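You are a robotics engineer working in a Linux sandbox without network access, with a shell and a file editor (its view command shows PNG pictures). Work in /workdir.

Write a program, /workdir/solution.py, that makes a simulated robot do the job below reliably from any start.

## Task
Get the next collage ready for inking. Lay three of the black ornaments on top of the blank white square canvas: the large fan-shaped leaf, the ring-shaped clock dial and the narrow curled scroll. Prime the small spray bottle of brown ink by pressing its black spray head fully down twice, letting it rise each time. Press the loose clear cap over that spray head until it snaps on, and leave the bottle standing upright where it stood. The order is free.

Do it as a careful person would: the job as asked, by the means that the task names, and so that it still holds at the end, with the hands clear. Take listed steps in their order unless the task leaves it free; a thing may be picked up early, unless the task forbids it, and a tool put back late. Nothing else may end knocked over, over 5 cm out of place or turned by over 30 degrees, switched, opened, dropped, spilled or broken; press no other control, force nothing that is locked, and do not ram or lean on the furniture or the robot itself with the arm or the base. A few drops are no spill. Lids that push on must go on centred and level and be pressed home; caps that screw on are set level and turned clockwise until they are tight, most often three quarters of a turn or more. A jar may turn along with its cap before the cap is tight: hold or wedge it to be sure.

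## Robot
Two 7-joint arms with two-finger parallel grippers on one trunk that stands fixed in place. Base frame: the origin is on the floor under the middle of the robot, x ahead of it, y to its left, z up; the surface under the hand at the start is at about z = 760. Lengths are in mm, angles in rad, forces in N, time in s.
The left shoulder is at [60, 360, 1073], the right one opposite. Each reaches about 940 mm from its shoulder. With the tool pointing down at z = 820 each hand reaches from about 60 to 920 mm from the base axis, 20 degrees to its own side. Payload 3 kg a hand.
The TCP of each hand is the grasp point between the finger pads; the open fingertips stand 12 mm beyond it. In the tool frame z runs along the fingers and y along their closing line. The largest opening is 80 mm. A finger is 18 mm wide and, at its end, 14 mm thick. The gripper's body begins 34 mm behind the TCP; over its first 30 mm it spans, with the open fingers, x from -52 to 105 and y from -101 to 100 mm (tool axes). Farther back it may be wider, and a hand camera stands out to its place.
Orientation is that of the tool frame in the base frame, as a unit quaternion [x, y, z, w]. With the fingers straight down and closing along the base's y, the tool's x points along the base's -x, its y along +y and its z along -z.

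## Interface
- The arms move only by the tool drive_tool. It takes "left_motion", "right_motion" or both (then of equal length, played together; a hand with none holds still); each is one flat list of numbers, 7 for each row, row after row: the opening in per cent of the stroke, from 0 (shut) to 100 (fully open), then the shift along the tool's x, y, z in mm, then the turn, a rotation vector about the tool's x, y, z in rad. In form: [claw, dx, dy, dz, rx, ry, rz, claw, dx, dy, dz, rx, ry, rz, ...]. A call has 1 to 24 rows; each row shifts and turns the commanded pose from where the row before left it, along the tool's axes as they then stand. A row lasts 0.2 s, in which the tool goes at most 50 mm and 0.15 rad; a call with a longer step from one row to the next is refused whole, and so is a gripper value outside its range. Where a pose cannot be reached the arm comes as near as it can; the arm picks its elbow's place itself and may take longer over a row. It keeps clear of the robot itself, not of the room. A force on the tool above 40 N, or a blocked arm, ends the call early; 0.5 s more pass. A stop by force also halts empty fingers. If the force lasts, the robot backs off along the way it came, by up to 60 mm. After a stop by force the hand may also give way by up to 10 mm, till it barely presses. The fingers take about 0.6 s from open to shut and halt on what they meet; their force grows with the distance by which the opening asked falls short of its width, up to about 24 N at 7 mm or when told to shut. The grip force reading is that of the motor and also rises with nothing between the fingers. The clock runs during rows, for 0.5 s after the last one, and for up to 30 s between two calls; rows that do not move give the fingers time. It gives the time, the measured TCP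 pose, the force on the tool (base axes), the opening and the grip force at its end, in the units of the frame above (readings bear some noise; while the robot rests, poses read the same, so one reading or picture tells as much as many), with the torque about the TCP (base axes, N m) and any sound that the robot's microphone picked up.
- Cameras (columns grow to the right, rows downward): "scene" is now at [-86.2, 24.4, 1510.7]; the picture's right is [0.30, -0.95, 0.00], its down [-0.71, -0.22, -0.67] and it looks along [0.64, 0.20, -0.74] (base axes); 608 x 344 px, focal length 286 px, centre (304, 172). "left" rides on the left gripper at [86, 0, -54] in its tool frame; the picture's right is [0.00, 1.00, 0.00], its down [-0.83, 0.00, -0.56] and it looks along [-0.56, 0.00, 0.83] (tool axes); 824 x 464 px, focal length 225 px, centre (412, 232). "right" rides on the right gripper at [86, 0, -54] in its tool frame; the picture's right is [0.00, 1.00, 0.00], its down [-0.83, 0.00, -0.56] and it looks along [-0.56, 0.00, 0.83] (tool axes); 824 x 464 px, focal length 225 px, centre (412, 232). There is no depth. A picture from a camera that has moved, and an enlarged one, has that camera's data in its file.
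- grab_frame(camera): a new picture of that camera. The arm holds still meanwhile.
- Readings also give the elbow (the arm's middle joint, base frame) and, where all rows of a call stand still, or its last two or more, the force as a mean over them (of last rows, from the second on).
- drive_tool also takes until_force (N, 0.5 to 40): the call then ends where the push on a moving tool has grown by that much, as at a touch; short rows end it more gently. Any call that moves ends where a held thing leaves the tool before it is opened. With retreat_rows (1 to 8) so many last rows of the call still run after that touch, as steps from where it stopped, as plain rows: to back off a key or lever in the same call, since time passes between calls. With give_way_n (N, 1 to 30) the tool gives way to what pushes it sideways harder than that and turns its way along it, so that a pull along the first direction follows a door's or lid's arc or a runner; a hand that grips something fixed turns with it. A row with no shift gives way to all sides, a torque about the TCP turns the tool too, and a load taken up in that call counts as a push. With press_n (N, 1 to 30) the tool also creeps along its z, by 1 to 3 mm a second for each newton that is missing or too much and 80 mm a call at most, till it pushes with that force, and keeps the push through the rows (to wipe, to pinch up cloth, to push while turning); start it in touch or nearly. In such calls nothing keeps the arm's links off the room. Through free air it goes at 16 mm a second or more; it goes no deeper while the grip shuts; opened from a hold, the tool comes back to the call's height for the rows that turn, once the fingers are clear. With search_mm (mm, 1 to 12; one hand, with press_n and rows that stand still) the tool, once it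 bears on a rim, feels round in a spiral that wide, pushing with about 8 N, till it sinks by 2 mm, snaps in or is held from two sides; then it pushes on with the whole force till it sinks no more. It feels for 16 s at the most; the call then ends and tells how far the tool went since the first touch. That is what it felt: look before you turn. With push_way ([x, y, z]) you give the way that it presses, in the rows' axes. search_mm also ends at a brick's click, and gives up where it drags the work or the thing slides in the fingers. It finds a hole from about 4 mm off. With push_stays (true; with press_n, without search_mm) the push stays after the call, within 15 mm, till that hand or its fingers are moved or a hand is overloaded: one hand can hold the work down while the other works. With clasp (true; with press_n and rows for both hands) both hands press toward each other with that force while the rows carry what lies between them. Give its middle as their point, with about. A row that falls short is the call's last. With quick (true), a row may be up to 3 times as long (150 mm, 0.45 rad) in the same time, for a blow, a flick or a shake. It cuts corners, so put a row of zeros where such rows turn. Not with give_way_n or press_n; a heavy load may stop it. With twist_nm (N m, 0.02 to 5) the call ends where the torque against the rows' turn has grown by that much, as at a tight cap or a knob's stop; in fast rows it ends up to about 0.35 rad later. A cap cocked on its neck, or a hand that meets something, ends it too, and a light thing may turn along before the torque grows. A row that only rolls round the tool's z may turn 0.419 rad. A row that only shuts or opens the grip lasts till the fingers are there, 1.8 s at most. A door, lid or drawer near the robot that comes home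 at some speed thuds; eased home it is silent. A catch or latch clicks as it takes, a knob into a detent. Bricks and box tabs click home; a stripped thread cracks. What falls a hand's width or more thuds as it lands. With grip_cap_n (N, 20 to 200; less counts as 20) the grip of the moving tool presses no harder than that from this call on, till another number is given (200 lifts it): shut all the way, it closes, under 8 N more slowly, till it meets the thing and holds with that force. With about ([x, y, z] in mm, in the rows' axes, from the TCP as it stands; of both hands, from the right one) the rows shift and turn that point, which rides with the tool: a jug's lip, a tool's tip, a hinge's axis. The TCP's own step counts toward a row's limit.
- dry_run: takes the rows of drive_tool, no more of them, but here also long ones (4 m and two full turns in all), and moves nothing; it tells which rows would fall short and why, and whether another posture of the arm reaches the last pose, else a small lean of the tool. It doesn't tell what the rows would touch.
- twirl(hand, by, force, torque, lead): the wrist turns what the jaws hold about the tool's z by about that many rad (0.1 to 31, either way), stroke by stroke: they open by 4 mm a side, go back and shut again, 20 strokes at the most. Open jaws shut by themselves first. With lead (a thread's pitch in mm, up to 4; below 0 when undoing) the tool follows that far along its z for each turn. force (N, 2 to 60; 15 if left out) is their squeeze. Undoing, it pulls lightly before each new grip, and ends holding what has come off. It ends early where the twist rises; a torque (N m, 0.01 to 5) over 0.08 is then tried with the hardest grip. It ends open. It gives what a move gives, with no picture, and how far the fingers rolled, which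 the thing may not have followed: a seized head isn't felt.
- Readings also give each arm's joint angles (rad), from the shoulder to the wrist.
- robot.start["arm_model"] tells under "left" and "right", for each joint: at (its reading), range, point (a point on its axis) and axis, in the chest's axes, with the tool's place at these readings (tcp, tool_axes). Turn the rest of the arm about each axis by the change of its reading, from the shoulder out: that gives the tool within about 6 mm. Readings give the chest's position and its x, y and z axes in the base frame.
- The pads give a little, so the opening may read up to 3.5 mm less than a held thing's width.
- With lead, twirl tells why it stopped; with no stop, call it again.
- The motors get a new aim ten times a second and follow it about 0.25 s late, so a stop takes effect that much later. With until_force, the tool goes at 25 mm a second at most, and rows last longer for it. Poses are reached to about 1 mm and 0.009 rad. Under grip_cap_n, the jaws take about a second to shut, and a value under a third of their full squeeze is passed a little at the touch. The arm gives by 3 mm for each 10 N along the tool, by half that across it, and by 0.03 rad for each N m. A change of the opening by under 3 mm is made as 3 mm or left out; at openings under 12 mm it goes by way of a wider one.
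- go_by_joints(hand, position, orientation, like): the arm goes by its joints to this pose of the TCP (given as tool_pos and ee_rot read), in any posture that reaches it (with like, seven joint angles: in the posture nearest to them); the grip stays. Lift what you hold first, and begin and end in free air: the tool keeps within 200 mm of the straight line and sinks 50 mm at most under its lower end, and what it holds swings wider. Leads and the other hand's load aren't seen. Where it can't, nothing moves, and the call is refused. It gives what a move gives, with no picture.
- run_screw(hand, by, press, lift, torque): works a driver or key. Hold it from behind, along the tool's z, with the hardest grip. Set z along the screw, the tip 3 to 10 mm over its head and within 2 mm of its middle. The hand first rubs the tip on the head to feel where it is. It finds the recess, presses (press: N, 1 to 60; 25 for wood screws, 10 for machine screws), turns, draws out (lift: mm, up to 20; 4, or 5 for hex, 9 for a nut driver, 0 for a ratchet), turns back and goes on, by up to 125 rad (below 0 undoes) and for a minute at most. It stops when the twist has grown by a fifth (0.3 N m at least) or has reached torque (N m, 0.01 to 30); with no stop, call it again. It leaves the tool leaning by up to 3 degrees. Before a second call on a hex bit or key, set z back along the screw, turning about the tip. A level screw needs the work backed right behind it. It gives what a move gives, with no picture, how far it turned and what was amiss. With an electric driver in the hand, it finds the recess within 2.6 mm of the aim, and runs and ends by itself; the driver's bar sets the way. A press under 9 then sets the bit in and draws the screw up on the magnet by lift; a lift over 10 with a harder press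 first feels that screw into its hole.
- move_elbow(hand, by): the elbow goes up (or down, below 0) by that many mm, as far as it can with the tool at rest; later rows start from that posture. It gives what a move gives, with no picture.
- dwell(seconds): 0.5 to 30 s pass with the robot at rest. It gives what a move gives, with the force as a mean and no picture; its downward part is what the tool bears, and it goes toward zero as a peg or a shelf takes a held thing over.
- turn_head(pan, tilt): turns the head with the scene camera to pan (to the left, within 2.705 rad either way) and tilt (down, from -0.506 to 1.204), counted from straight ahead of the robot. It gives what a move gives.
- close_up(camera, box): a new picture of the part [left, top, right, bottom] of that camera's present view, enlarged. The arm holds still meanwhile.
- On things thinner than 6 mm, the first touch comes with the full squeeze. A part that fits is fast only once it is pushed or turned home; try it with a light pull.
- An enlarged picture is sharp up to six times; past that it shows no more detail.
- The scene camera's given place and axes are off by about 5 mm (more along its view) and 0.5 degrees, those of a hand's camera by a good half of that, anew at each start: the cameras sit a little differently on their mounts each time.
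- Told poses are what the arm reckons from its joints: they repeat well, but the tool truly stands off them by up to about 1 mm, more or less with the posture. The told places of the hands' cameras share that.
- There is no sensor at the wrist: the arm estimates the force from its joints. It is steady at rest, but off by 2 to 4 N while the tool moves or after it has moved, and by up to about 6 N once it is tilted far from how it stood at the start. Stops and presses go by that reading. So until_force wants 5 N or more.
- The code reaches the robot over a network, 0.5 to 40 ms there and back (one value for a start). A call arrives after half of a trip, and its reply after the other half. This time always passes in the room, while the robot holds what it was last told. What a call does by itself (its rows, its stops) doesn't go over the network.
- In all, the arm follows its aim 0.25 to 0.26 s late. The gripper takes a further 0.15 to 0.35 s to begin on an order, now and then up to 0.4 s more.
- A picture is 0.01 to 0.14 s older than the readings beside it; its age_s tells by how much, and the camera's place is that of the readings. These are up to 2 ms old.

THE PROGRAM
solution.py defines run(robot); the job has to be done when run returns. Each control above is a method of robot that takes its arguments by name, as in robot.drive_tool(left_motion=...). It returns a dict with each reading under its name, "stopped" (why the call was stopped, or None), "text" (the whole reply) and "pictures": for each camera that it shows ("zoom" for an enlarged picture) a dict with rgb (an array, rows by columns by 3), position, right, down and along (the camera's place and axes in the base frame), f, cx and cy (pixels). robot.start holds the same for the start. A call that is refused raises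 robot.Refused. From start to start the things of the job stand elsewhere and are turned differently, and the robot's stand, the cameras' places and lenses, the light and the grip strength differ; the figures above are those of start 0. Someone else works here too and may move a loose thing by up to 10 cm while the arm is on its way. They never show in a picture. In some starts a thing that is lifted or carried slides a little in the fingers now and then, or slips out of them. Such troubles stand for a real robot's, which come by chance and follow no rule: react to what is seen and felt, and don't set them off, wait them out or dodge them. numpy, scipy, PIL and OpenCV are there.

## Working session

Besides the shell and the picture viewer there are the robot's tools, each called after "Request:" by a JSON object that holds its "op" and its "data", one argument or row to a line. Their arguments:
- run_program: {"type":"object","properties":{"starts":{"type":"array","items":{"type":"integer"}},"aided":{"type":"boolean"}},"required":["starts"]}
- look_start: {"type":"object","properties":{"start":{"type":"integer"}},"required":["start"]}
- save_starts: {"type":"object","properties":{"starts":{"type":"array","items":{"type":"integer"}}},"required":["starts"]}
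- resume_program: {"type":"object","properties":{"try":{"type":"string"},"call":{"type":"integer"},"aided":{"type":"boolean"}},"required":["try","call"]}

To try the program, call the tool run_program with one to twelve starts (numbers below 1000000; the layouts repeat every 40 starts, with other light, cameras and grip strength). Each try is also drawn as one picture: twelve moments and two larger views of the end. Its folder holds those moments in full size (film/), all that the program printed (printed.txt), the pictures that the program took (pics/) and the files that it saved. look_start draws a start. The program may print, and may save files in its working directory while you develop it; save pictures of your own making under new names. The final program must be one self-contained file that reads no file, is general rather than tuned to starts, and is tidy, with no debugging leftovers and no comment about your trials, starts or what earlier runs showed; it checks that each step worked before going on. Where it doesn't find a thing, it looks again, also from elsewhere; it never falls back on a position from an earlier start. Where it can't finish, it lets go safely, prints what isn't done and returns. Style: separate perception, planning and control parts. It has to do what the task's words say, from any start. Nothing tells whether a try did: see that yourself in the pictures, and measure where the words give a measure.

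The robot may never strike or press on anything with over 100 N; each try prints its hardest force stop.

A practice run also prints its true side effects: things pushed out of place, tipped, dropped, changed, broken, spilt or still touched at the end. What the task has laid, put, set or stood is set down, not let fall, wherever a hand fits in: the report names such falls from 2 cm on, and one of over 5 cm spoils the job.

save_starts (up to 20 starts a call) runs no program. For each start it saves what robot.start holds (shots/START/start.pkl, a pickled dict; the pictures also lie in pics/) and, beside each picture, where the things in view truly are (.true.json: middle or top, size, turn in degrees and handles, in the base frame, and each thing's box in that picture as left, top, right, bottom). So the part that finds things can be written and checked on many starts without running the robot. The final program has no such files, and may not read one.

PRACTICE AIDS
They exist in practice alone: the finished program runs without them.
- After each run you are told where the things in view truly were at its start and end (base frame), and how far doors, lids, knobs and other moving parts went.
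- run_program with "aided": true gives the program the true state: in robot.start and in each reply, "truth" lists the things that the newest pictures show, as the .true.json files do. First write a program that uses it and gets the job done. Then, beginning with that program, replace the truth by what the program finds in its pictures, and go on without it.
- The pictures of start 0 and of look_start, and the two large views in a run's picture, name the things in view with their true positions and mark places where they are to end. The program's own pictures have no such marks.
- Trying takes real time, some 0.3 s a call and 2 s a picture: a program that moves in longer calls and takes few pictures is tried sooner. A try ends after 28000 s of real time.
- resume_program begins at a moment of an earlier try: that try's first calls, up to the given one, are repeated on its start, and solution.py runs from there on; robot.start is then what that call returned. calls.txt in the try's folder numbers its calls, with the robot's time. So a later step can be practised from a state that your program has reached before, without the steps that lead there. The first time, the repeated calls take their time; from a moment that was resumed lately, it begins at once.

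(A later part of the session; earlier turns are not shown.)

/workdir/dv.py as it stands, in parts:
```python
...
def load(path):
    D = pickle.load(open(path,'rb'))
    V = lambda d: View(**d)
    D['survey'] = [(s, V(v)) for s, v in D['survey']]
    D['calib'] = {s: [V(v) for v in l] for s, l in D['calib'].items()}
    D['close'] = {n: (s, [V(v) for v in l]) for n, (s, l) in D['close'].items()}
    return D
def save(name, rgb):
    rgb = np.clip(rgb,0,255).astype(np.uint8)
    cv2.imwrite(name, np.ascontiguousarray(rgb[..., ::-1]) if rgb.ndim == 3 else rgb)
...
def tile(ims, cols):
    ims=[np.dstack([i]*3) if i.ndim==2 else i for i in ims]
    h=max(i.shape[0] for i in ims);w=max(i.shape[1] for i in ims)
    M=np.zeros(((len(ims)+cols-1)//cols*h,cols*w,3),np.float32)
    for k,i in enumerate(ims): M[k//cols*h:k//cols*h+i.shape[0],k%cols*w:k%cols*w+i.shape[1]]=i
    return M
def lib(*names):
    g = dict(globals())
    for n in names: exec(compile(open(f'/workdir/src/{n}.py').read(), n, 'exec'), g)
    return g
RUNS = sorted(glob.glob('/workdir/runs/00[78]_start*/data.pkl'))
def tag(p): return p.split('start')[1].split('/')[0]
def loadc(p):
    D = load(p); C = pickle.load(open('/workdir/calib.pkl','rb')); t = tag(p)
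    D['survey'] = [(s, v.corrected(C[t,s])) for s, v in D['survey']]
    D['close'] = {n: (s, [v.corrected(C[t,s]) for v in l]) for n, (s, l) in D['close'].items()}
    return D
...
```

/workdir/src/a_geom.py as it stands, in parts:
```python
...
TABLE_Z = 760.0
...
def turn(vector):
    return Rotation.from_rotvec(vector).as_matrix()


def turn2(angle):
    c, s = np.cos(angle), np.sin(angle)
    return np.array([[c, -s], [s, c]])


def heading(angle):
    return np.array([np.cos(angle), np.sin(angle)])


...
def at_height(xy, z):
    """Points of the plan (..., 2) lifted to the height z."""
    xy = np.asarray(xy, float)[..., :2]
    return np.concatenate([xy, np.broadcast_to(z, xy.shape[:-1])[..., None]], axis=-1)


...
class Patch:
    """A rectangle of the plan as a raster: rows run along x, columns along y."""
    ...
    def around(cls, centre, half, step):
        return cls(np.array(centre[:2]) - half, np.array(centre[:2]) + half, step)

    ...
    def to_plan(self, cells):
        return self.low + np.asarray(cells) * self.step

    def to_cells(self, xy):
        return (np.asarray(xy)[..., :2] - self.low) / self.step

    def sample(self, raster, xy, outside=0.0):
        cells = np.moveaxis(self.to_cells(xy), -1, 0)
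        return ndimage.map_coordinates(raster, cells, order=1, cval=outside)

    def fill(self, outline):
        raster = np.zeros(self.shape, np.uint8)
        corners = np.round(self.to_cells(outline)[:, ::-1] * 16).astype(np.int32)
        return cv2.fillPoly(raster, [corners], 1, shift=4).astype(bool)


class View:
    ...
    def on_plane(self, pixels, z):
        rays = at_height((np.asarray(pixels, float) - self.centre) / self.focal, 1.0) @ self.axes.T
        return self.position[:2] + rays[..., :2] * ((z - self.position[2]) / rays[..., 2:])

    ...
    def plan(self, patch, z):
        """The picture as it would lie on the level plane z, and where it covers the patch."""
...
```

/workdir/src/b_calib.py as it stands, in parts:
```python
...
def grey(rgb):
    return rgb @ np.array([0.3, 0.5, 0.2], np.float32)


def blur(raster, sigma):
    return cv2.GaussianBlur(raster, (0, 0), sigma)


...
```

View /workdir/v/a.png

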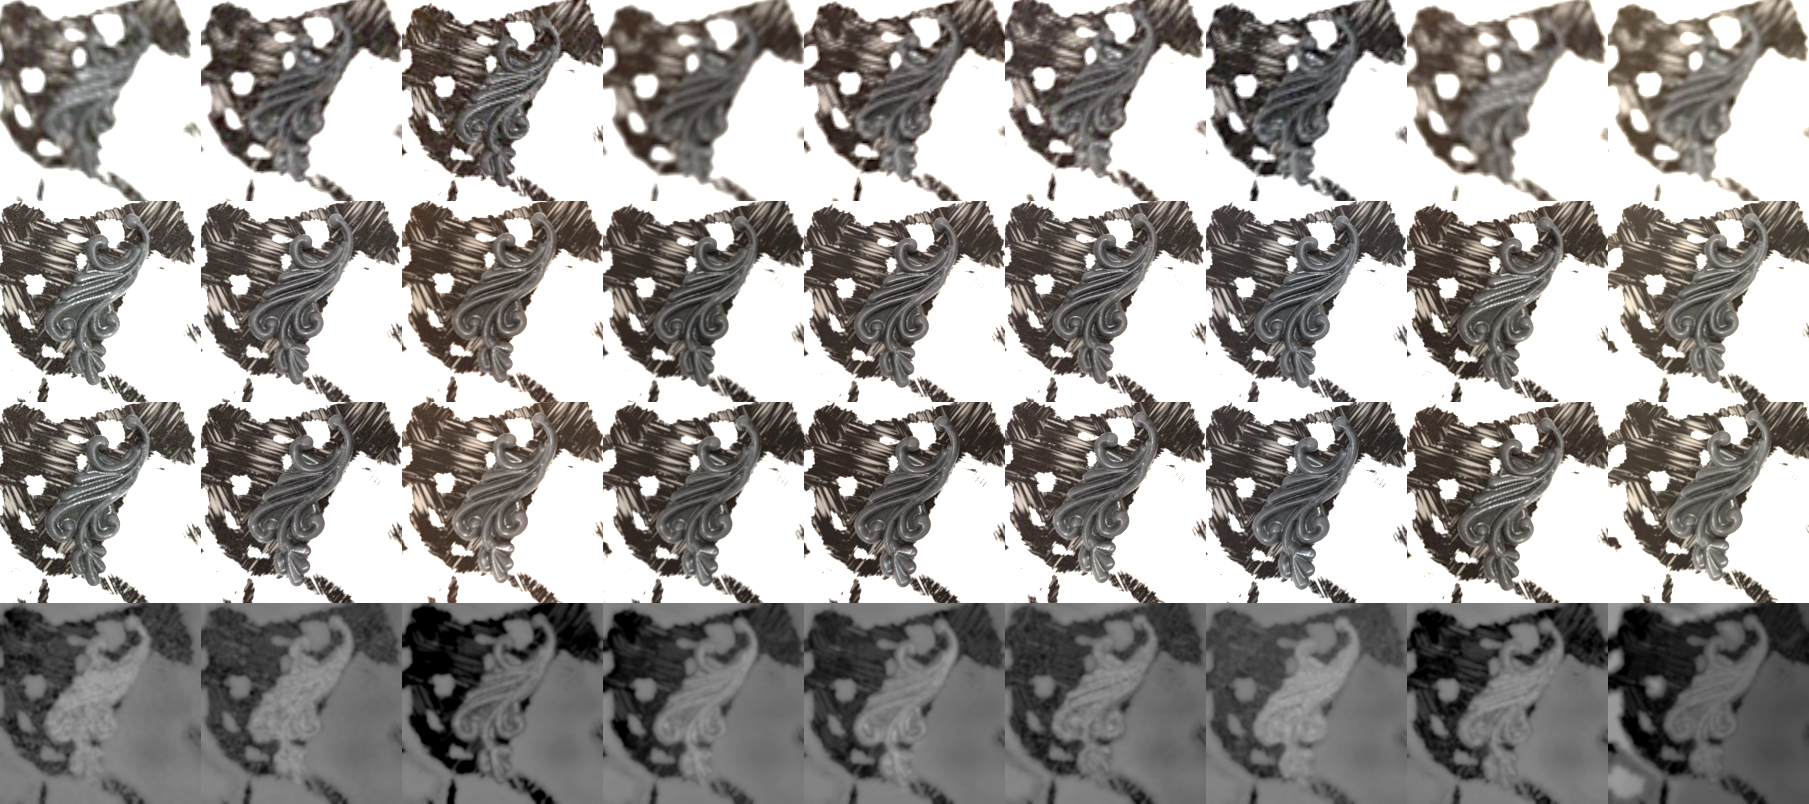

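```bash
cd /workdir && cat > src/c_plastic.py <<'E'


def black_plastic(image, seen, step):
    """Two maps from 0 to 1: how dark each place is, and how much it looks like black plastic.

    Ink and paint are as dark as the ornaments, but browner.
    """
    smooth = blur(image, max(0.3 / step, 0.7))
    level = grey(smooth)
    light = seen & (level >= np.percentile(level[seen], 70))
    neutral = light & (smooth[..., 0] > 0.85 * smooth[..., 2])
    white = np.median(smooth[neutral if neutral.sum() > 0.05 * light.sum() else light], axis=0)
    if white[0] < 0.85 * white[2]:
        white = np.full(3, white.max(), np.float32)
    shade = smooth / white
    dark = np.clip((0.5 - shade.max(axis=-1)) / 0.22, 0, 1)
    warmth = (shade[..., 0] - shade[..., 2]) / (shade.mean(axis=-1) + 0.05)
    return dark, dark * np.clip(1 - warmth / 0.17, 0, 1)
E
python3 - <<'E'
from dv import *
globals().update(lib('b_calib','c_plastic'))
out=[];polys={}
for name in ('scroll ornament','acanthus leaf ornament'):
    Ms=[];Is=[]
    for p in RUNS:
        D=loadc(p)
        c=np.array(D['truth'][name]['centre'])
        P=Patch.around(c,42,0.1)
        v=D['close'][name][1][0]
        if np.linalg.norm(v.position[:2]-c[:2])>20: continue
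        im,ok=v.plan(P,763)
        d,m=black_plastic(im,ok,0.1)
        Ms.append(m.astype(np.float32)); Is.append(np.log(grey(im)+5).astype(np.float32))
    acc=[];sh=[];ia=[]
    for m,i in zip(Ms,Is):
        W=np.eye(2,3,dtype=np.float32)
        _,W=cv2.findTransformECC(blur(Ms[0],6),blur(m,6),W,cv2.MOTION_TRANSLATION)
        sh.append(W[:,2].copy())
    sh=np.array(sh); sh-=sh.mean(0); print(name,sh.round())
    for m,i,s in zip(Ms,Is,sh):
        W=np.float32([[1,0,s[0]],[0,1,s[1]]])
        acc.append(cv2.warpAffine(m,W,m.shape[::-1],flags=cv2.WARP_INVERSE_MAP|1)); ia.append(cv2.warpAffine(i,W,m.shape[::-1],flags=cv2.WARP_INVERSE_MAP|1))
    M=np.mean(acc,0); I=np.mean(ia,0)
    B=(blur(M,2)>0.6).astype(np.uint8)
    B=cv2.morphologyEx(B,cv2.MORPH_OPEN,cv2.getStructuringElement(cv2.MORPH_ELLIPSE,(17,17)))
    lab,n=ndimage.label(B); B=(lab==lab[420,420]).astype(np.uint8)
    cs,_=cv2.findContours(B,cv2.RETR_EXTERNAL,cv2.CHAIN_APPROX_NONE)
    poly=cv2.approxPolyDP(max(cs,key=len),4.5,True)[:,0]
    vis=np.dstack([np.clip((I-2.5)*110,0,255)]*3).astype(np.uint8).copy()
    cv2.polylines(vis,[poly],True,(255,0,0),1)
    out.append(vis)
    mm=cv2.moments(B); cen=np.array([mm['m01'],mm['m10']])/mm['m00']*0.1-42
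    xy=poly[:,::-1]*0.1-42
    print(name,len(poly),'centroid',cen,'area',mm['m00']*0.01)
    polys[name]=(xy,cen)
save('v/a.png',tile(out,2)); pickle.dump(polys,open('polys.pkl','wb'))
E
```

```text
scroll ornament [[-9. -4.]
 [ 3.  5.]
 [-0.  8.]
 [-9. -7.]
 [-6.  4.]
 [21. -6.]]
scroll ornament 57 centroid [0.14331944 0.27993967] area 911.6
acanthus leaf ornament [[ -6.   2.]
 [ -5.  -8.]
 [  2.  15.]
 [ -2.   8.]
 [ -8.  -9.]
 [ -2.   5.]
 [ 20. -12.]]
acanthus leaf ornament 51 centroid [-1.75843685  5.55200222] area 2454.53
```

View /workdir/v/a.png

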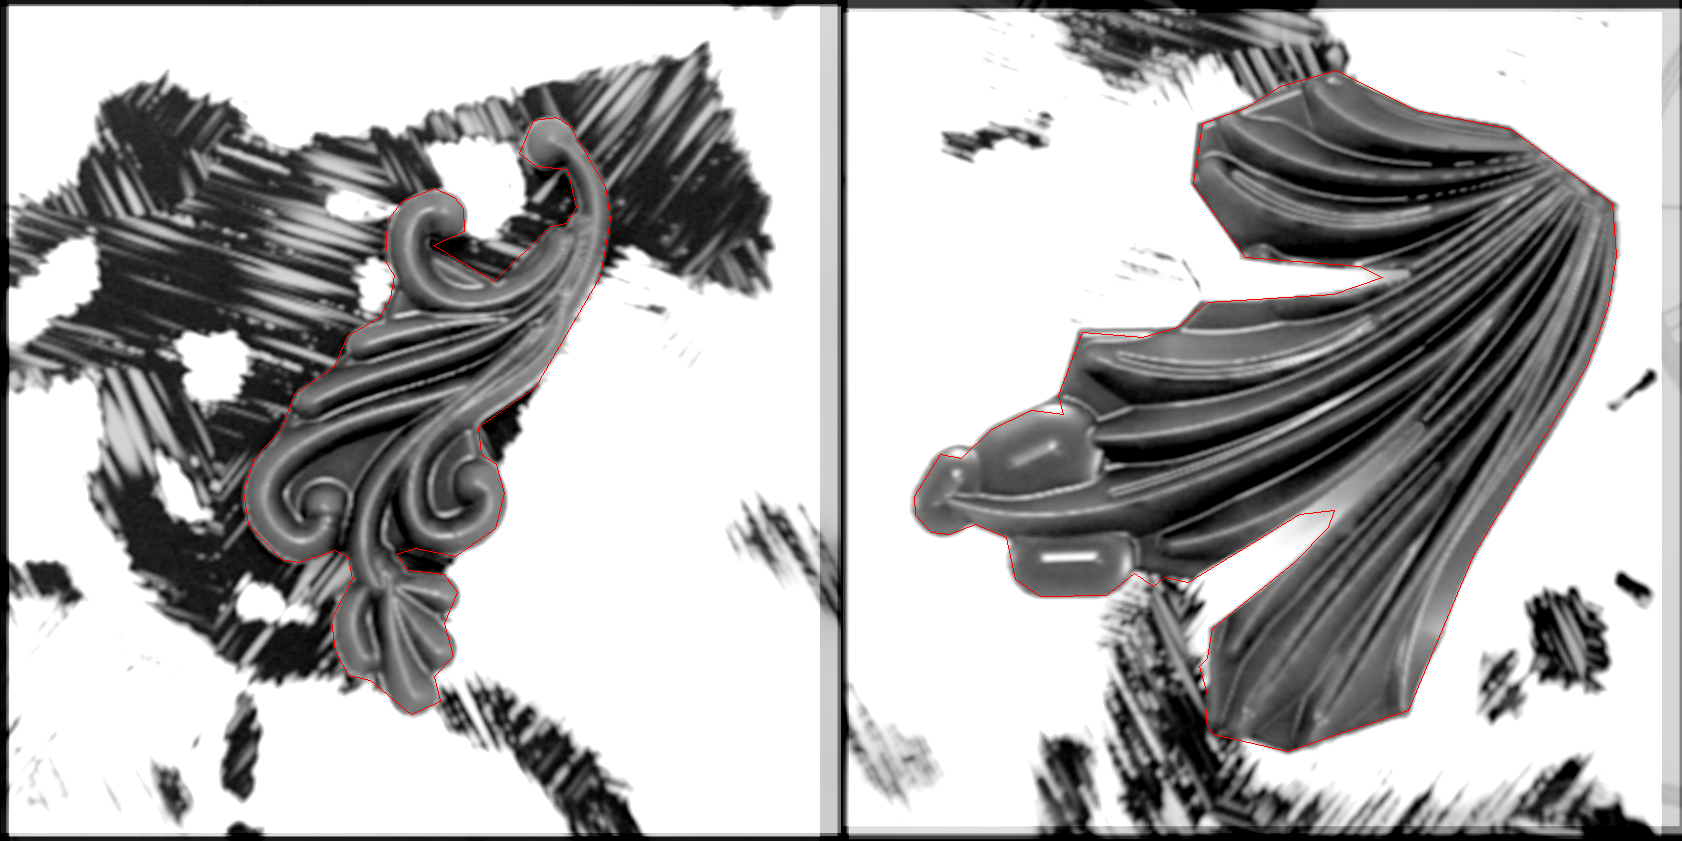

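```bash
cd /workdir && python3 - <<'E'
import pickle,numpy as np
P=pickle.load(open('polys.pkl','rb'))
for n,(xy,c) in P.items():
    print(n,c.round(1)); print(', '.join(f'({x:g}, {y:g})' for x,y in np.round((xy-c)*2)/2))
E
python3 - <<'E'
from dv import *
for p in RUNS[1:2]+RUNS[4:5]:
    D=loadc(p); c=np.array(D['truth']['clock dial ornament']['centre'])
    P=Patch.around(c,35,0.1); im,_=D['close']['clock dial ornament'][1][0].plan(P,763.5); g=grey(im) if 0 else im.mean(-1)
    a=np.linspace(0,6.283,360)
    def prof(x,rs): return np.array([np.median(P.sample(g,x+r*heading(a).T)) for r in rs])
    r=minimize(lambda x: sum(P.sample(blur,x+q*heading(a).T).mean() for q in (19.3,28)) if (blur:=cv2.GaussianBlur(g,(0,0),6)) is not None else 0,c[:2].astype(float),method='Nelder-Mead',options=dict(initial_simplex=c[:2]+np.array([[0,0],[1.,0],[0,1]])))
    rs=np.arange(17,31,0.25); print(r.x,c); print([(float(q),int(v)) for q,v in zip(rs,prof(r.x,rs)) if v<90])
E
```

```text
scroll ornament [0.1 0.3]
(-30.5, 13.5), (-30, 11), (-27, 9.5), (-25.5, 11.5), (-25, 14.5), (-21.5, 15.5), (-20, 14.5), (-19.5, 12.5), (-14, 7), (-17.5, 1), (-19, 4), (-21.5, 4), (-22.5, 3), (-23.5, 1), (-22, -2), (-20, -3.5), (-16, -4), (-14.5, -3), (-12.5, -3.5), (-10.5, -4.5), (-8.5, -7.5), (-5.5, -9), (-2.5, -13), (1, -14), (3.5, -17), (7, -18), (10.5, -17.5), (14, -14), (14, -12.5), (13, -9), (13.5, -7.5), (16, -7), (20, -9), (23, -9), (25.5, -7.5), (26, -5.5), (29.5, -1), (28, 1.5), (25.5, 1), (23.5, 3), (20, 2), (17, 3.5), (15.5, 2), (15, -1.5), (13.5, -2.5), (12.5, -1), (13.5, 3), (10.5, 7), (7, 8), (4.5, 7.5), (3.5, 6), (0.5, 5.5), (-3.5, 11), (-14.5, 17.5), (-20, 18.5), (-23.5, 18), (-29.5, 14.5)
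acanthus leaf ornament [-1.8  5.6]
(-33, 2), (-31.5, -3.5), (-29.5, -7), (-28, -11.5), (-22, -12.5), (-14.5, -7), (-13.5, 4), (-12.5, 6.5), (-11, 1.5), (-10, -11), (-7.5, -14), (-6.5, -17.5), (-7, -23.5), (-0.5, -26), (1, -25.5), (1, -28.5), (2.5, -32.5), (5.5, -35.5), (5, -37.5), (9.5, -40.5), (11.5, -40), (13, -38.5), (13, -37), (12, -34), (13.5, -31), (17.5, -30), (19.5, -27.5), (19.5, -21), (17, -18.5), (18.5, -16.5), (17.5, -15.5), (18, -13), (11, -2), (11, 1.5), (12.5, 1), (16, -2.5), (22.5, -10.5), (25.5, -11), (26.5, -12), (29, -11), (32, -11), (33, -10.5), (35, -3), (31, 9), (15.5, 15.5), (-3.5, 27), (-9.5, 29), (-14.5, 30), (-20, 29.5), (-27.5, 19.5), (-29, 10)
[746.7534923  157.14043157] [747. 158. 763.]
[(18.25, 44), (18.5, 40), (18.75, 40), (19.0, 40), (19.25, 35), (19.5, 38), (19.75, 39), (20.0, 40), (20.25, 60), (26.5, 42), (26.75, 34), (27.0, 33), (27.25, 41), (27.5, 37), (27.75, 34), (28.0, 39), (28.25, 45), (28.5, 58)]
[606.58018504  65.94441152] [606.  66. 763.]
[(18.0, 47), (18.25, 41), (18.5, 36), (18.75, 32), (19.0, 34), (19.25, 35), (19.5, 34), (19.75, 33), (20.0, 37), (20.25, 41), (20.5, 71), (20.75, 86), (21.0, 86), (21.25, 88), (21.5, 86), (21.75, 84), (22.0, 82), (22.25, 73), (22.5, 76), (22.75, 83), (23.0, 78), (23.25, 76), (23.5, 73), (23.75, 76), (24.0, 66), (24.25, 57), (24.5, 53), (24.75, 52), (25.0, 68), (25.25, 72), (25.5, 71), (25.75, 54), (26.0, 41), (26.25, 34), (26.5, 29), (26.75, 30), (27.0, 29), (27.25, 31), (27.5, 34), (27.75, 34), (28.0, 34), (28.25, 42), (28.5, 41), (28.75, 89)]
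```

```bash
cd /workdir && cat > src/d_orn.py <<'E'


def circle(radius, count=72):
    return radius * heading(np.linspace(0, 2 * np.pi, count, endpoint=False)).T


def densify(outline, step):
    """Evenly spaced points along a closed outline."""
    closed = np.vstack([outline, outline[:1]])
    run = np.concatenate([[0], np.cumsum(np.linalg.norm(np.diff(closed, axis=0), axis=1))])
    along = np.arange(0, run[-1], step)
    return np.column_stack([np.interp(along, run, closed[:, k]) for k in (0, 1)])


def signed_distance(mask, step):
    """Distance to the edge of a mask in mm, below zero inside it."""
    return step * (ndimage.distance_transform_edt(~mask) - ndimage.distance_transform_edt(mask))


class Shape:
    """A flat ornament: its outline about its centre of mass, and probes that lie on it and just off it."""

    def __init__(self, name, outline, thickness, rings=()):
        self.name, self.thickness, self.round = name, thickness, bool(rings)
        self.outline = np.array(outline, float)
        self.rim = densify(self.outline, 1.0)
        if rings:
            self.on = np.vstack([circle(radius) for radius in rings])
            self.off = np.vstack([circle(radius + side) for radius in rings for side in (-2.6, 2.6)])
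            self.body = self.on
        else:
            patch = Patch.around((0, 0), 48.0, 0.25)
            depth = signed_distance(patch.fill(self.outline), patch.step)[::4, ::4]
            points = patch.points()[::4, ::4]
            self.on, self.off = points[abs(depth + 1.2) < 0.5], points[abs(depth - 1.4) < 0.5]
            self.body = points[::2, ::2][depth[::2, ::2] < -1.0]

    def variants(self):
        """The ways it may show in a plan: turned, face down or, for a ring, tipped."""
        if self.round:
            return [np.eye(2)] + [turn2(a) @ np.diag([squash, 1.0]) @ turn2(-a)
                                  for squash in (1.07, 0.93, 0.86, 0.79) for a in np.arange(12) * np.pi / 12]
        return [turn2(a) @ np.diag([1.0, side]) for side in (1, -1) for a in np.arange(72) * np.pi / 36]


LEAF = Shape("leaf", [
    (-33.3, 2), (-28, -11.5), (-22, -12.5), (-14.5, -7), (-12.5, 8), (-10, -11), (-6.8, -15), (-7, -23.5),
    (-0.5, -26), (2.5, -32.5), (5, -36), (6, -39), (9.5, -40.5), (13, -38.5), (12, -34), (13.5, -31),
    (17.5, -30), (19.5, -27.5), (19.5, -21), (17, -18.5), (18, -13), (9.5, 2), (22.5, -10.5), (33, -10.5),
    (35, -3), (31, 9), (15.5, 15.5), (-3.5, 27), (-9.5, 29), (-14.5, 30), (-20, 29.5), (-27.5, 19.5),
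    (-29, 10)], 5.0)
SCROLL = Shape("scroll", [
    (-30.5, 13.5), (-30, 11), (-27, 9.5), (-25, 12), (-25, 14.5), (-21.5, 15.5), (-19, 12.5), (-14, 7),
    (-17.5, 1), (-19, 4), (-21.5, 4), (-23.5, 1), (-22, -2), (-20, -3.5), (-12.5, -3.5), (-10.5, -4.5),
    (-8.5, -7.5), (-5.5, -9), (-2.5, -13), (1, -14), (3.5, -17), (7, -18), (10.5, -17.5), (14, -14),
    (13, -8), (16, -7), (20, -9), (23, -9), (25.5, -7.5), (29.5, -1), (28, 1.5), (25.5, 1), (23.5, 3),
    (17, 3.5), (15.5, 2), (13.5, -2), (13.5, 3), (10.5, 7), (7, 8), (3.5, 6), (0.5, 5.5), (-3.5, 11),
    (-14.5, 17.5), (-20, 18.5), (-23.5, 18)], 4.0)
DIAL = Shape("dial", circle(28.8), 3.0, rings=(19.2, 27.5))


class Ornament:
    """A shape as it lies: centre, turn in the plan (face down, it is mirrored), tip and how well it matched."""

    def __init__(self, shape, centre, spin, tip=(0.0, 0.0), match=0.0):
        self.shape, self.centre, self.spin = shape, np.array(centre, float), np.array(spin)
        self.tip, self.match = np.array(tip, float), match

    def place(self, points):
        return self.centre + at_height(points @ self.spin.T, 0.0) @ turn([*self.tip, 0.0]).T

    @property
    def rim(self):
        return self.place(self.shape.rim)

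    def nudged(self, by):
        return Ornament(self.shape, self.centre + by[:3], turn2(by[3]) @ self.spin, self.tip + by[4:6], self.match)


def evidence(shape, image, seen, step):
    """A map that is high where the picture looks like this ornament."""
    if shape.round:
        level = grey(blur(image, 0.7))
        size = int(4.5 / step) | 1
        ground = cv2.morphologyEx(level, cv2.MORPH_CLOSE, cv2.getStructuringElement(cv2.MORPH_ELLIPSE, (size, size)))
        return np.clip(1.6 * (ground - level) / (ground + 25.0), 0, 1) * seen
    return black_plastic(image, seen, step) * seen


def splat(points, step, half):
    """A kernel that takes the mean over these points."""
    kernel = np.zeros((2 * half + 1, 2 * half + 1), np.float32)
    cells = points / step + half
    base = np.floor(cells).astype(int)
    for corner in ((0, 0), (0, 1), (1, 0), (1, 1)):
        weight = np.prod(1 - abs(cells - base - corner), axis=1)
        np.add.at(kernel, tuple((base + corner).T), weight / len(points))
    return kernel


def peaks(score, patch, apart, count):
    """The highest local maxima of a map, as (score, cell)."""
    top = (score == ndimage.maximum_filter(score, int(2 * apart / patch.step) | 1)) & (score > 0)
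    cells = sorted(map(tuple, np.argwhere(top)), key=lambda cell: -score[cell])
    return [(float(score[cell]), cell) for cell in cells[:count]]


def match_shape(shape, raster, patch, count):
    """The best places of a shape in a map of evidence, as (score, centre, variant)."""
    half = int(46 / patch.step) + 1
    variants = shape.variants()
    best, which = np.full(raster.shape, -1.0, np.float32), np.zeros(raster.shape, int)
    for k, variant in enumerate(variants):
        on, off, body = (splat(p @ variant.T, patch.step, half) for p in (shape.on, shape.off, shape.body))
        score = cv2.filter2D(raster.astype(np.float32), -1, (on + body) / 2 - off, borderType=cv2.BORDER_CONSTANT)
        which[score > best] = k
        best = np.maximum(best, score)
    return [(score, patch.to_plan(cell), variants[which[cell]]) for score, cell in peaks(best, patch, 15.0, count)]


def footprint(view, z, within):
    """The part of a patch that a view covers, as a patch with the same cells."""
    height, width = view.rgb.shape[:2]
    corners = within.to_cells(view.on_plane([(0, 0), (width, 0), (0, height), (width, height)], z))
    last = np.array(within.shape) - 1
    low, high = np.clip(np.floor(corners.min(0)), 0, last), np.clip(np.ceil(corners.max(0)), 0, last)
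    return Patch(within.to_plan(low), within.to_plan(high), within.step), tuple(
        slice(int(a), int(b) + 1) for a, b in zip(low, high))


def mosaic(views, patch, z, feature):
    """A feature map over several views; each place comes from the view that looks at it most steeply."""
    raster, slant = np.zeros(patch.shape, np.float32), np.full(patch.shape, np.inf)
    for view in views:
        part, cells = footprint(view, z, patch)
        if min(part.shape) < 20:
            continue
        image, seen = view.plan(part, z)
        if seen.sum() < 400:
            continue
        own = np.linalg.norm(part.points() - view.position[:2], axis=-1) / (view.position[2] - z)
        better = seen & (own < slant[cells])
        raster[cells][better] = feature(image, seen, patch.step)[better]
        slant[cells][better] = own[better]
    return raster


def search_ornament(shape, views, low, high):
    """Likely places of an ornament in wide views, the best first."""
    fine = Patch(low, high, 0.65)
    raster = mosaic(views, fine, TABLE_Z + 3.0, lambda *plan: evidence(shape, *plan))
    coarse = Patch(low, high, 1.3)
    return [(s, c) for s, c, _ in match_shape(shape, coarse.sample(blur(raster, 0.8), coarse.points()), coarse, 5)]


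def locate_ornament(shape, views, near, half):
    """The pose of an ornament in space from close views, of which the first looks straight down on it."""
    z = near[2]
    patch = Patch.around(near, half, 0.3)
    maps = [evidence(shape, *view.plan(patch, z), patch.step).astype(np.float32) for view in views]
    coarse = Patch.around(near, half, 0.9)
    found = match_shape(shape, coarse.sample(blur(maps[0], 1.5), coarse.points()), coarse, 1)
    if not found:
        return None
    _, centre, variant = found[0]

    def read(ornament, points, rasters):
        spots = ornament.place(points)
        return np.array([patch.sample(raster, view.position[:2] + (spots[:, :2] - view.position[:2])
                                      * (z - view.position[2]) / (spots[:, 2:] - view.position[2]))
                         for view, raster in zip(views, rasters)])

    def contrast(ornament, rasters):
        return read(ornament, shape.on, rasters).mean() - read(ornament, shape.off, rasters).mean()

    def on_sight_line(height, tip):
        eye = views[0].position
        return Ornament(shape, eye + (at_height(centre, z) - eye) * (height - eye[2]) / (z - eye[2]),
                        np.eye(2) if shape.round else variant, tip)

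    soft = [blur(raster, 2.5) for raster in maps]
    ornament = on_sight_line(z, (0, 0))
    free = [0, 1] if shape.round else [0, 1, 3]
    if len(views) > 1:
        tips = [(0, 0)] + [size * heading(a) for size in (0.12, 0.24, 0.36, 0.48) for a in np.arange(12) * np.pi / 6]
        ornament = max((on_sight_line(height, tip) for height in TABLE_Z + np.arange(3, 48, 2.5)
                        for tip in (tips if shape.round else tips[:1])), key=lambda guess: contrast(guess, soft))
        free += [2, 4, 5]
    steps = np.diag([1.0, 1.0, 1.5, 0.04, 0.06, 0.06])[free]
    for rasters in (soft, maps):
        fit = minimize(lambda u: -contrast(ornament.nudged(u @ steps), rasters), np.zeros(len(free)),
                       method="Nelder-Mead", options=dict(
                           initial_simplex=np.eye(len(free) + 1, len(free)), xatol=0.03, fatol=1e-4))
        ornament = ornament.nudged(fit.x @ steps)
    ornament.match = contrast(ornament, maps[:1])
    return ornament
E
sed -i 's/    return dark, dark \* np.clip/    return dark * np.clip/; s/"""Two maps from 0 to 1: how dark each place is, and how much it looks like black plastic./"""How much each place looks like black plastic, from 0 to 1./' src/c_plastic.py
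cat > t_orn.py <<'E'
from dv import *
globals().update(lib('b_calib','c_plastic','d_orn'))
np.set_printoptions(precision=2,suppress=True)
names={'leaf':'acanthus leaf ornament','scroll':'scroll ornament','dial':'clock dial ornament'}
for p in RUNS:
    D=loadc(p)
    for sh in (LEAF,SCROLL,DIAL):
        c=np.array(D['truth'][names[sh.name]]['centre'])
        t=time.time()
        cs=search_ornament(sh,[v for s,v in D['survey']],(190,-560),(960,560))
        t1=time.time()-t
        o=locate_ornament(sh,D['close'][names[sh.name]][1],at_height(c[:2],763),50)
        others=[locate_ornament(sh,D['close'][n][1][:1],at_height(D['truth'][n]['centre'][:2],763),50) for k,n in names.items() if k!=sh.name]
        print(tag(p),sh.name,' '.join(f"{s:.2f}{'*' if np.linalg.norm(x-c[:2])<15 else ''}" for s,x in cs[:4]),'|',o.centre-c,round(np.degrees(np.arctan2(o.spin[1,0],o.spin[0,0])),1),np.degrees(o.tip),f'{o.match:.2f}',[round(q.match,2) for q in others if q],f'{t1:.1f} {time.time()-t-t1:.1f}')
E
python3 t_orn.py | sed 's/np.float32//g'
```

```text
9 leaf 0.40 0.33 0.33 0.21 | [ 2.15 34.91 -1.  ] 81.5 [0. 0.] 0.08 [(0.04), (0.12)] 3.6 1.0
9 scroll 0.38 0.38 0.35 0.33 | [ 36.78  61.11 -18.94] -141.2 [-33.32 -50.48] 0.07 [(-0.0), (0.11)] 3.6 1.2
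9 dial 0.07 0.03 0.03 0.02 | [31.07 30.42 13.27] 0.0 [ 1.06 10.92] 0.07 [(0.05), (0.04)] 1.6 0.6
0 leaf 0.33 0.33 0.29 0.29 | [-2.06 32.25 -1.  ] -42.5 [0. 0.] 0.05 [(0.05), (0.13)] 3.6 1.0
0 scroll 0.38 0.38 0.36 0.32 | [40.15 -5.6  -2.96] 78.0 [-3.19 18.34] 0.08 [(0.01), (0.07)] 3.6 1.1
0 dial 0.14 0.05 0.04 0.04 | [ 24.82 -19.62  22.59] 0.0 [-9.43 14.45] 0.01 [(0.04), (0.03)] 1.6 0.7
11 leaf 0.33 0.33 0.29 0.28 | [-12.52  41.5   -1.  ] 93.8 [0. 0.] 0.06 [(0.02), (0.13)] 3.7 1.0
11 scroll 0.38 0.38 0.33 0.32 | [43.66  1.36 -4.11] 89.0 [-1.37 14.32] 0.03 [(0.2), (0.1)] 3.7 1.1
11 dial 0.14 0.06 0.06 0.06 | [22.52 32.05  6.58] 0.0 [ 2.16 31.32] 0.03 [(0.02), (0.03)] 1.6 0.6
12 leaf 0.34 0.33 0.23 0.23 | [-11.98  14.86  -1.  ] -26.9 [0. 0.] 0.11 [(0.05), (0.13)] 3.7 1.0
12 scroll 0.39 0.38 0.32 0.31 | [25.82 29.52 -2.02] 157.6 [ 11.09 -11.68] 0.11 [(0.01), (0.05)] 3.7 1.1
12 dial 0.14 0.05 0.05 0.05 | [31.87 22.95  0.01] 0.0 [-8.79 30.21] 0.06 [(0.03), (0.05)] 1.7 0.6
2 leaf 0.33 0.32 0.29 0.29 | [-28.81  23.77  -1.  ] 41.5 [0. 0.] 0.03 [(0.09), (0.04)] 3.8 1.0
2 scroll 0.40 0.39 0.38 0.33 | [24.44 37.61 33.63] -64.0 [13.85  7.05] 0.02 [(0.24), (0.05)] 3.7 1.0
2 dial 0.14 0.05 0.05 0.05 | [27.97 -3.6  20.04] 0.0 [-21.72   5.57] 0.04 [(0.03), (0.05)] 1.7 0.6
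44 leaf 0.33 0.32 0.29 0.28 | [-12.27  25.83  -1.  ] 155.5 [0. 0.] 0.17 [(0.03), (0.12)] 3.7 1.0
44 scroll 0.39 0.38 0.38 0.34 | [ 2.63  8.17 54.24] -36.4 [14.36 -1.57] 0.16 [(0.21), (0.27)] 3.7 1.0
44 dial 0.15 0.06 0.06 0.06 | [19.95 28.04  5.93] 0.0 [25.97 14.3 ] 0.13 [(0.04), (0.05)] 1.7 0.6
5 leaf 0.34 0.33 0.30 0.29 | [-1.47 32.92 -1.  ] -42.3 [0. 0.] 0.04 [(0.02), (0.05)] 3.7 1.0
5 scroll 0.40 0.38 0.38 0.34 | [28.66 31.36 -1.86] -49.4 [ 40.44 -15.93] 0.08 [(-0.0), (0.07)] 3.6 1.1
5 dial 0.14 0.06 0.06 0.06 | [32.56 32.16 -0.12] 0.0 [24.21 26.25] 0.07 [(0.04), (0.04)] 1.6 0.6
56 leaf 0.38 0.33 0.33 0.22 | [-13.4   22.13  -1.  ] 164.3 [0. 0.] 0.13 [(0.05)] 3.5 0.9
56 scroll 0.38 0.38 0.32 0.32 | [ 0.1  36.26 12.29] 76.8 [-11.56 -16.23] 0.04 [(0.0)] 3.5 1.0Traceback (most recent call last):
  File "/workdir/t_orn.py", line 14, in <module>
    print(tag(p),sh.name,' '.join(f"{s:.2f}{'*' if np.linalg.norm(x-c[:2])<15 else ''}" for s,x in cs[:4]),'|',o.centre-c,round(np.degrees(np.arctan2(o.spin[1,0],o.spin[0,0])),1),np.degrees(o.tip),f'{o.match:.2f}',[round(q.match,2) for q in others if q],f'{t1:.1f} {time.time()-t-t1:.1f}')
                                                                                                               ^^^^^^^^
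AttributeError: 'NoneType' object has no attribute 'centre'
```

```bash
cd /workdir && sed -i 's/coarse.sample(blur(raster, 0.8), coarse.points())/fine.sample(blur(raster, 0.8), coarse.points())/; s/coarse.sample(blur(maps\[0\], 1.5), coarse.points())/patch.sample(blur(maps[0], 1.5), coarse.points())/' src/d_orn.py && python3 t_orn.py | sed 's/np.float32//g'
```

```text
9 leaf 0.59* 0.35 0.35 0.34 | [-2.06  5.83 -1.  ] -0.1 [0. 0.] 0.79 [(0.25), (0.31)] 3.7 1.0
9 scroll 0.58* 0.42 0.41 0.40 | [-0.74 -2.05  1.66] 0.3 [0.5  1.85] 0.75 [(0.31), (0.32)] 3.6 1.0
9 dial 0.41* 0.28 0.28 0.23 | [ 0.4  -0.38 -2.66] 0.0 [0.65 2.39] 0.57 [(0.15), (0.08)] 1.7 0.6
0 leaf 0.72* 0.39 0.39 0.38 | [-1.37  5.2  -1.  ] -0.3 [0. 0.] 0.89 [(0.24), (0.21)] 3.8 1.0
0 scroll 0.62* 0.46 0.42 0.40 | [-0.03 -0.57 -0.79] -0.3 [-0.85 -0.25] 0.72 [(0.35), (0.3)] 3.7 1.0
0 dial 0.44* 0.33 0.28 0.24 | [ 0.33 -0.87 -1.96] 0.0 [0.35 1.94] 0.72 [(0.05), (0.06)] 1.7 0.6
11 leaf 0.43* 0.39 0.39 0.39 | [-2.53  4.64 -1.  ] 0.2 [0. 0.] 0.65 [(0.19), (0.18)] 3.6 1.0
11 scroll 0.63* 0.47 0.46 0.43 | [-0.6   0.16 -2.02] 0.0 [-0.5   1.11] 0.68 [(0.32), (0.21)] 3.6 1.0
11 dial 0.33 0.29 0.21 0.20 | [-1.97 -0.54 -0.58] 0.0 [-3.67 22.12] 0.64 [(0.09), (0.1)] 1.7 0.6
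12 leaf 0.57* 0.39 0.38 0.38 | [-0.2  6.1 -1. ] -0.0 [0. 0.] 0.88 [(0.21), (0.18)] 3.7 1.0
12 scroll 0.59* 0.44 0.43 0.42 | [ 0.5   1.   -2.03] -0.1 [-1.07  0.21] 0.73 [(0.35), (0.25)] 3.6 1.0
12 dial 0.30 0.27 0.27* 0.22 | [ 0.65  0.07 -1.42] 0.0 [-3.53 11.14] 0.73 [(0.08), (0.1)] 1.6 0.6
2 leaf 0.67* 0.39 0.37 0.37 | [-0.84  5.74 -1.  ] -0.1 [0. 0.] 0.88 [(0.22), (0.18)] 3.6 1.0
2 scroll 0.66* 0.46 0.42 0.40 | [ 0.97  0.26 -2.14] -0.1 [-1.45 -0.32] 0.74 [(0.35), (0.25)] 3.7 1.0
2 dial 0.35* 0.31 0.29 0.22 | [ 1.07 -0.59 -3.23] 0.0 [0.34 1.7 ] 0.50 [(0.09), (0.1)] 1.8 0.6
44 leaf 0.68* 0.38 0.38 0.38 | [-2.44  4.47 -1.  ] -0.3 [0. 0.] 0.84 [(0.2), (0.22)] 3.7 1.0
44 scroll 0.57* 0.46 0.41 0.40 | [-0.89 -0.52 -1.43] -0.5 [-0.61 -0.16] 0.69 [(0.34), (0.37)] 3.7 1.0
44 dial 0.37* 0.35 0.33 0.24 | [-1.33 -1.34 -2.52] 0.0 [1.49 1.35] 0.62 [(0.13), (0.1)] 1.7 0.6
5 leaf 0.73* 0.39 0.38 0.38 | [-1.08  5.56 -1.  ] 0.1 [0. 0.] 0.90 [(0.25), (0.19)] 3.8 1.0
5 scroll 0.51* 0.47 0.46 0.41 | [ 0.3  -0.16  0.95] -0.5 [-0.84 -0.59] 0.69 [(0.34), (0.28)] 3.7 1.0
5 dial 0.57* 0.32 0.32 0.25 | [ 0.55 -0.52  0.35] 0.0 [-0.21  1.98] 0.83 [(0.11), (0.06)] 1.7 0.6
56 leaf 0.53* 0.35 0.34 0.34 | [-3.  4. -1.] -0.0 [0. 0.] 0.70 [(0.22), (0.24)] 3.6 1.0
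56 scroll 0.54* 0.44 0.41 0.39 | [0.57 0.48 1.87] -0.2 [-2.1   1.68] 0.75 [(0.29), (0.34)] 3.6 1.0
56 dial 0.30* 0.29 0.24 0.22 | [ 17.16 -15.6   -1.96] 0.0 [-1.72 -2.24] 0.31 [(0.06), (0.06)] 1.6 0.6
7 leaf 0.39 0.39 0.38 0.38 | [-2.88  7.72 -1.  ] -0.3 [0. 0.] 0.87 [(0.15), (0.3)] 3.6 1.0
7 scroll 0.45 0.43 0.42 0.40 | [-1.    2.71 -2.73] -0.0 [-0.65  0.22] 0.56 [(0.36), (0.32)] 3.6 1.0
7 dial 0.32 0.28* 0.25 0.22 | [-2.07  1.16 -2.02] 0.0 [0.46 2.23] 0.43 [(0.09), (0.07)] 1.6 0.6
```

```bash
cd /workdir && cat > t_vis.py <<'E'
from dv import *
globals().update(lib('b_calib','c_plastic','d_orn'))
out=[]
for p in RUNS:
    if tag(p) not in ('7','11','56'): continue
    D=loadc(p); c=np.array(D['truth']['scroll ornament']['centre'][:2])
    P=Patch(c+[-190,-140],c+[130,220],0.65)
    vs=[v for s,v in D['survey']]
    out.append(np.dstack([mosaic(vs,P,763,lambda im,s,st:im[...,k]) for k in range(3)]))
    for sh in (LEAF,DIAL): out.append(255*mosaic(vs,P,763,lambda *a:evidence(sh,*a)))
save('v/a.png',tile(out,3))
E
python3 t_vis.py
```

```text
(no output)
```

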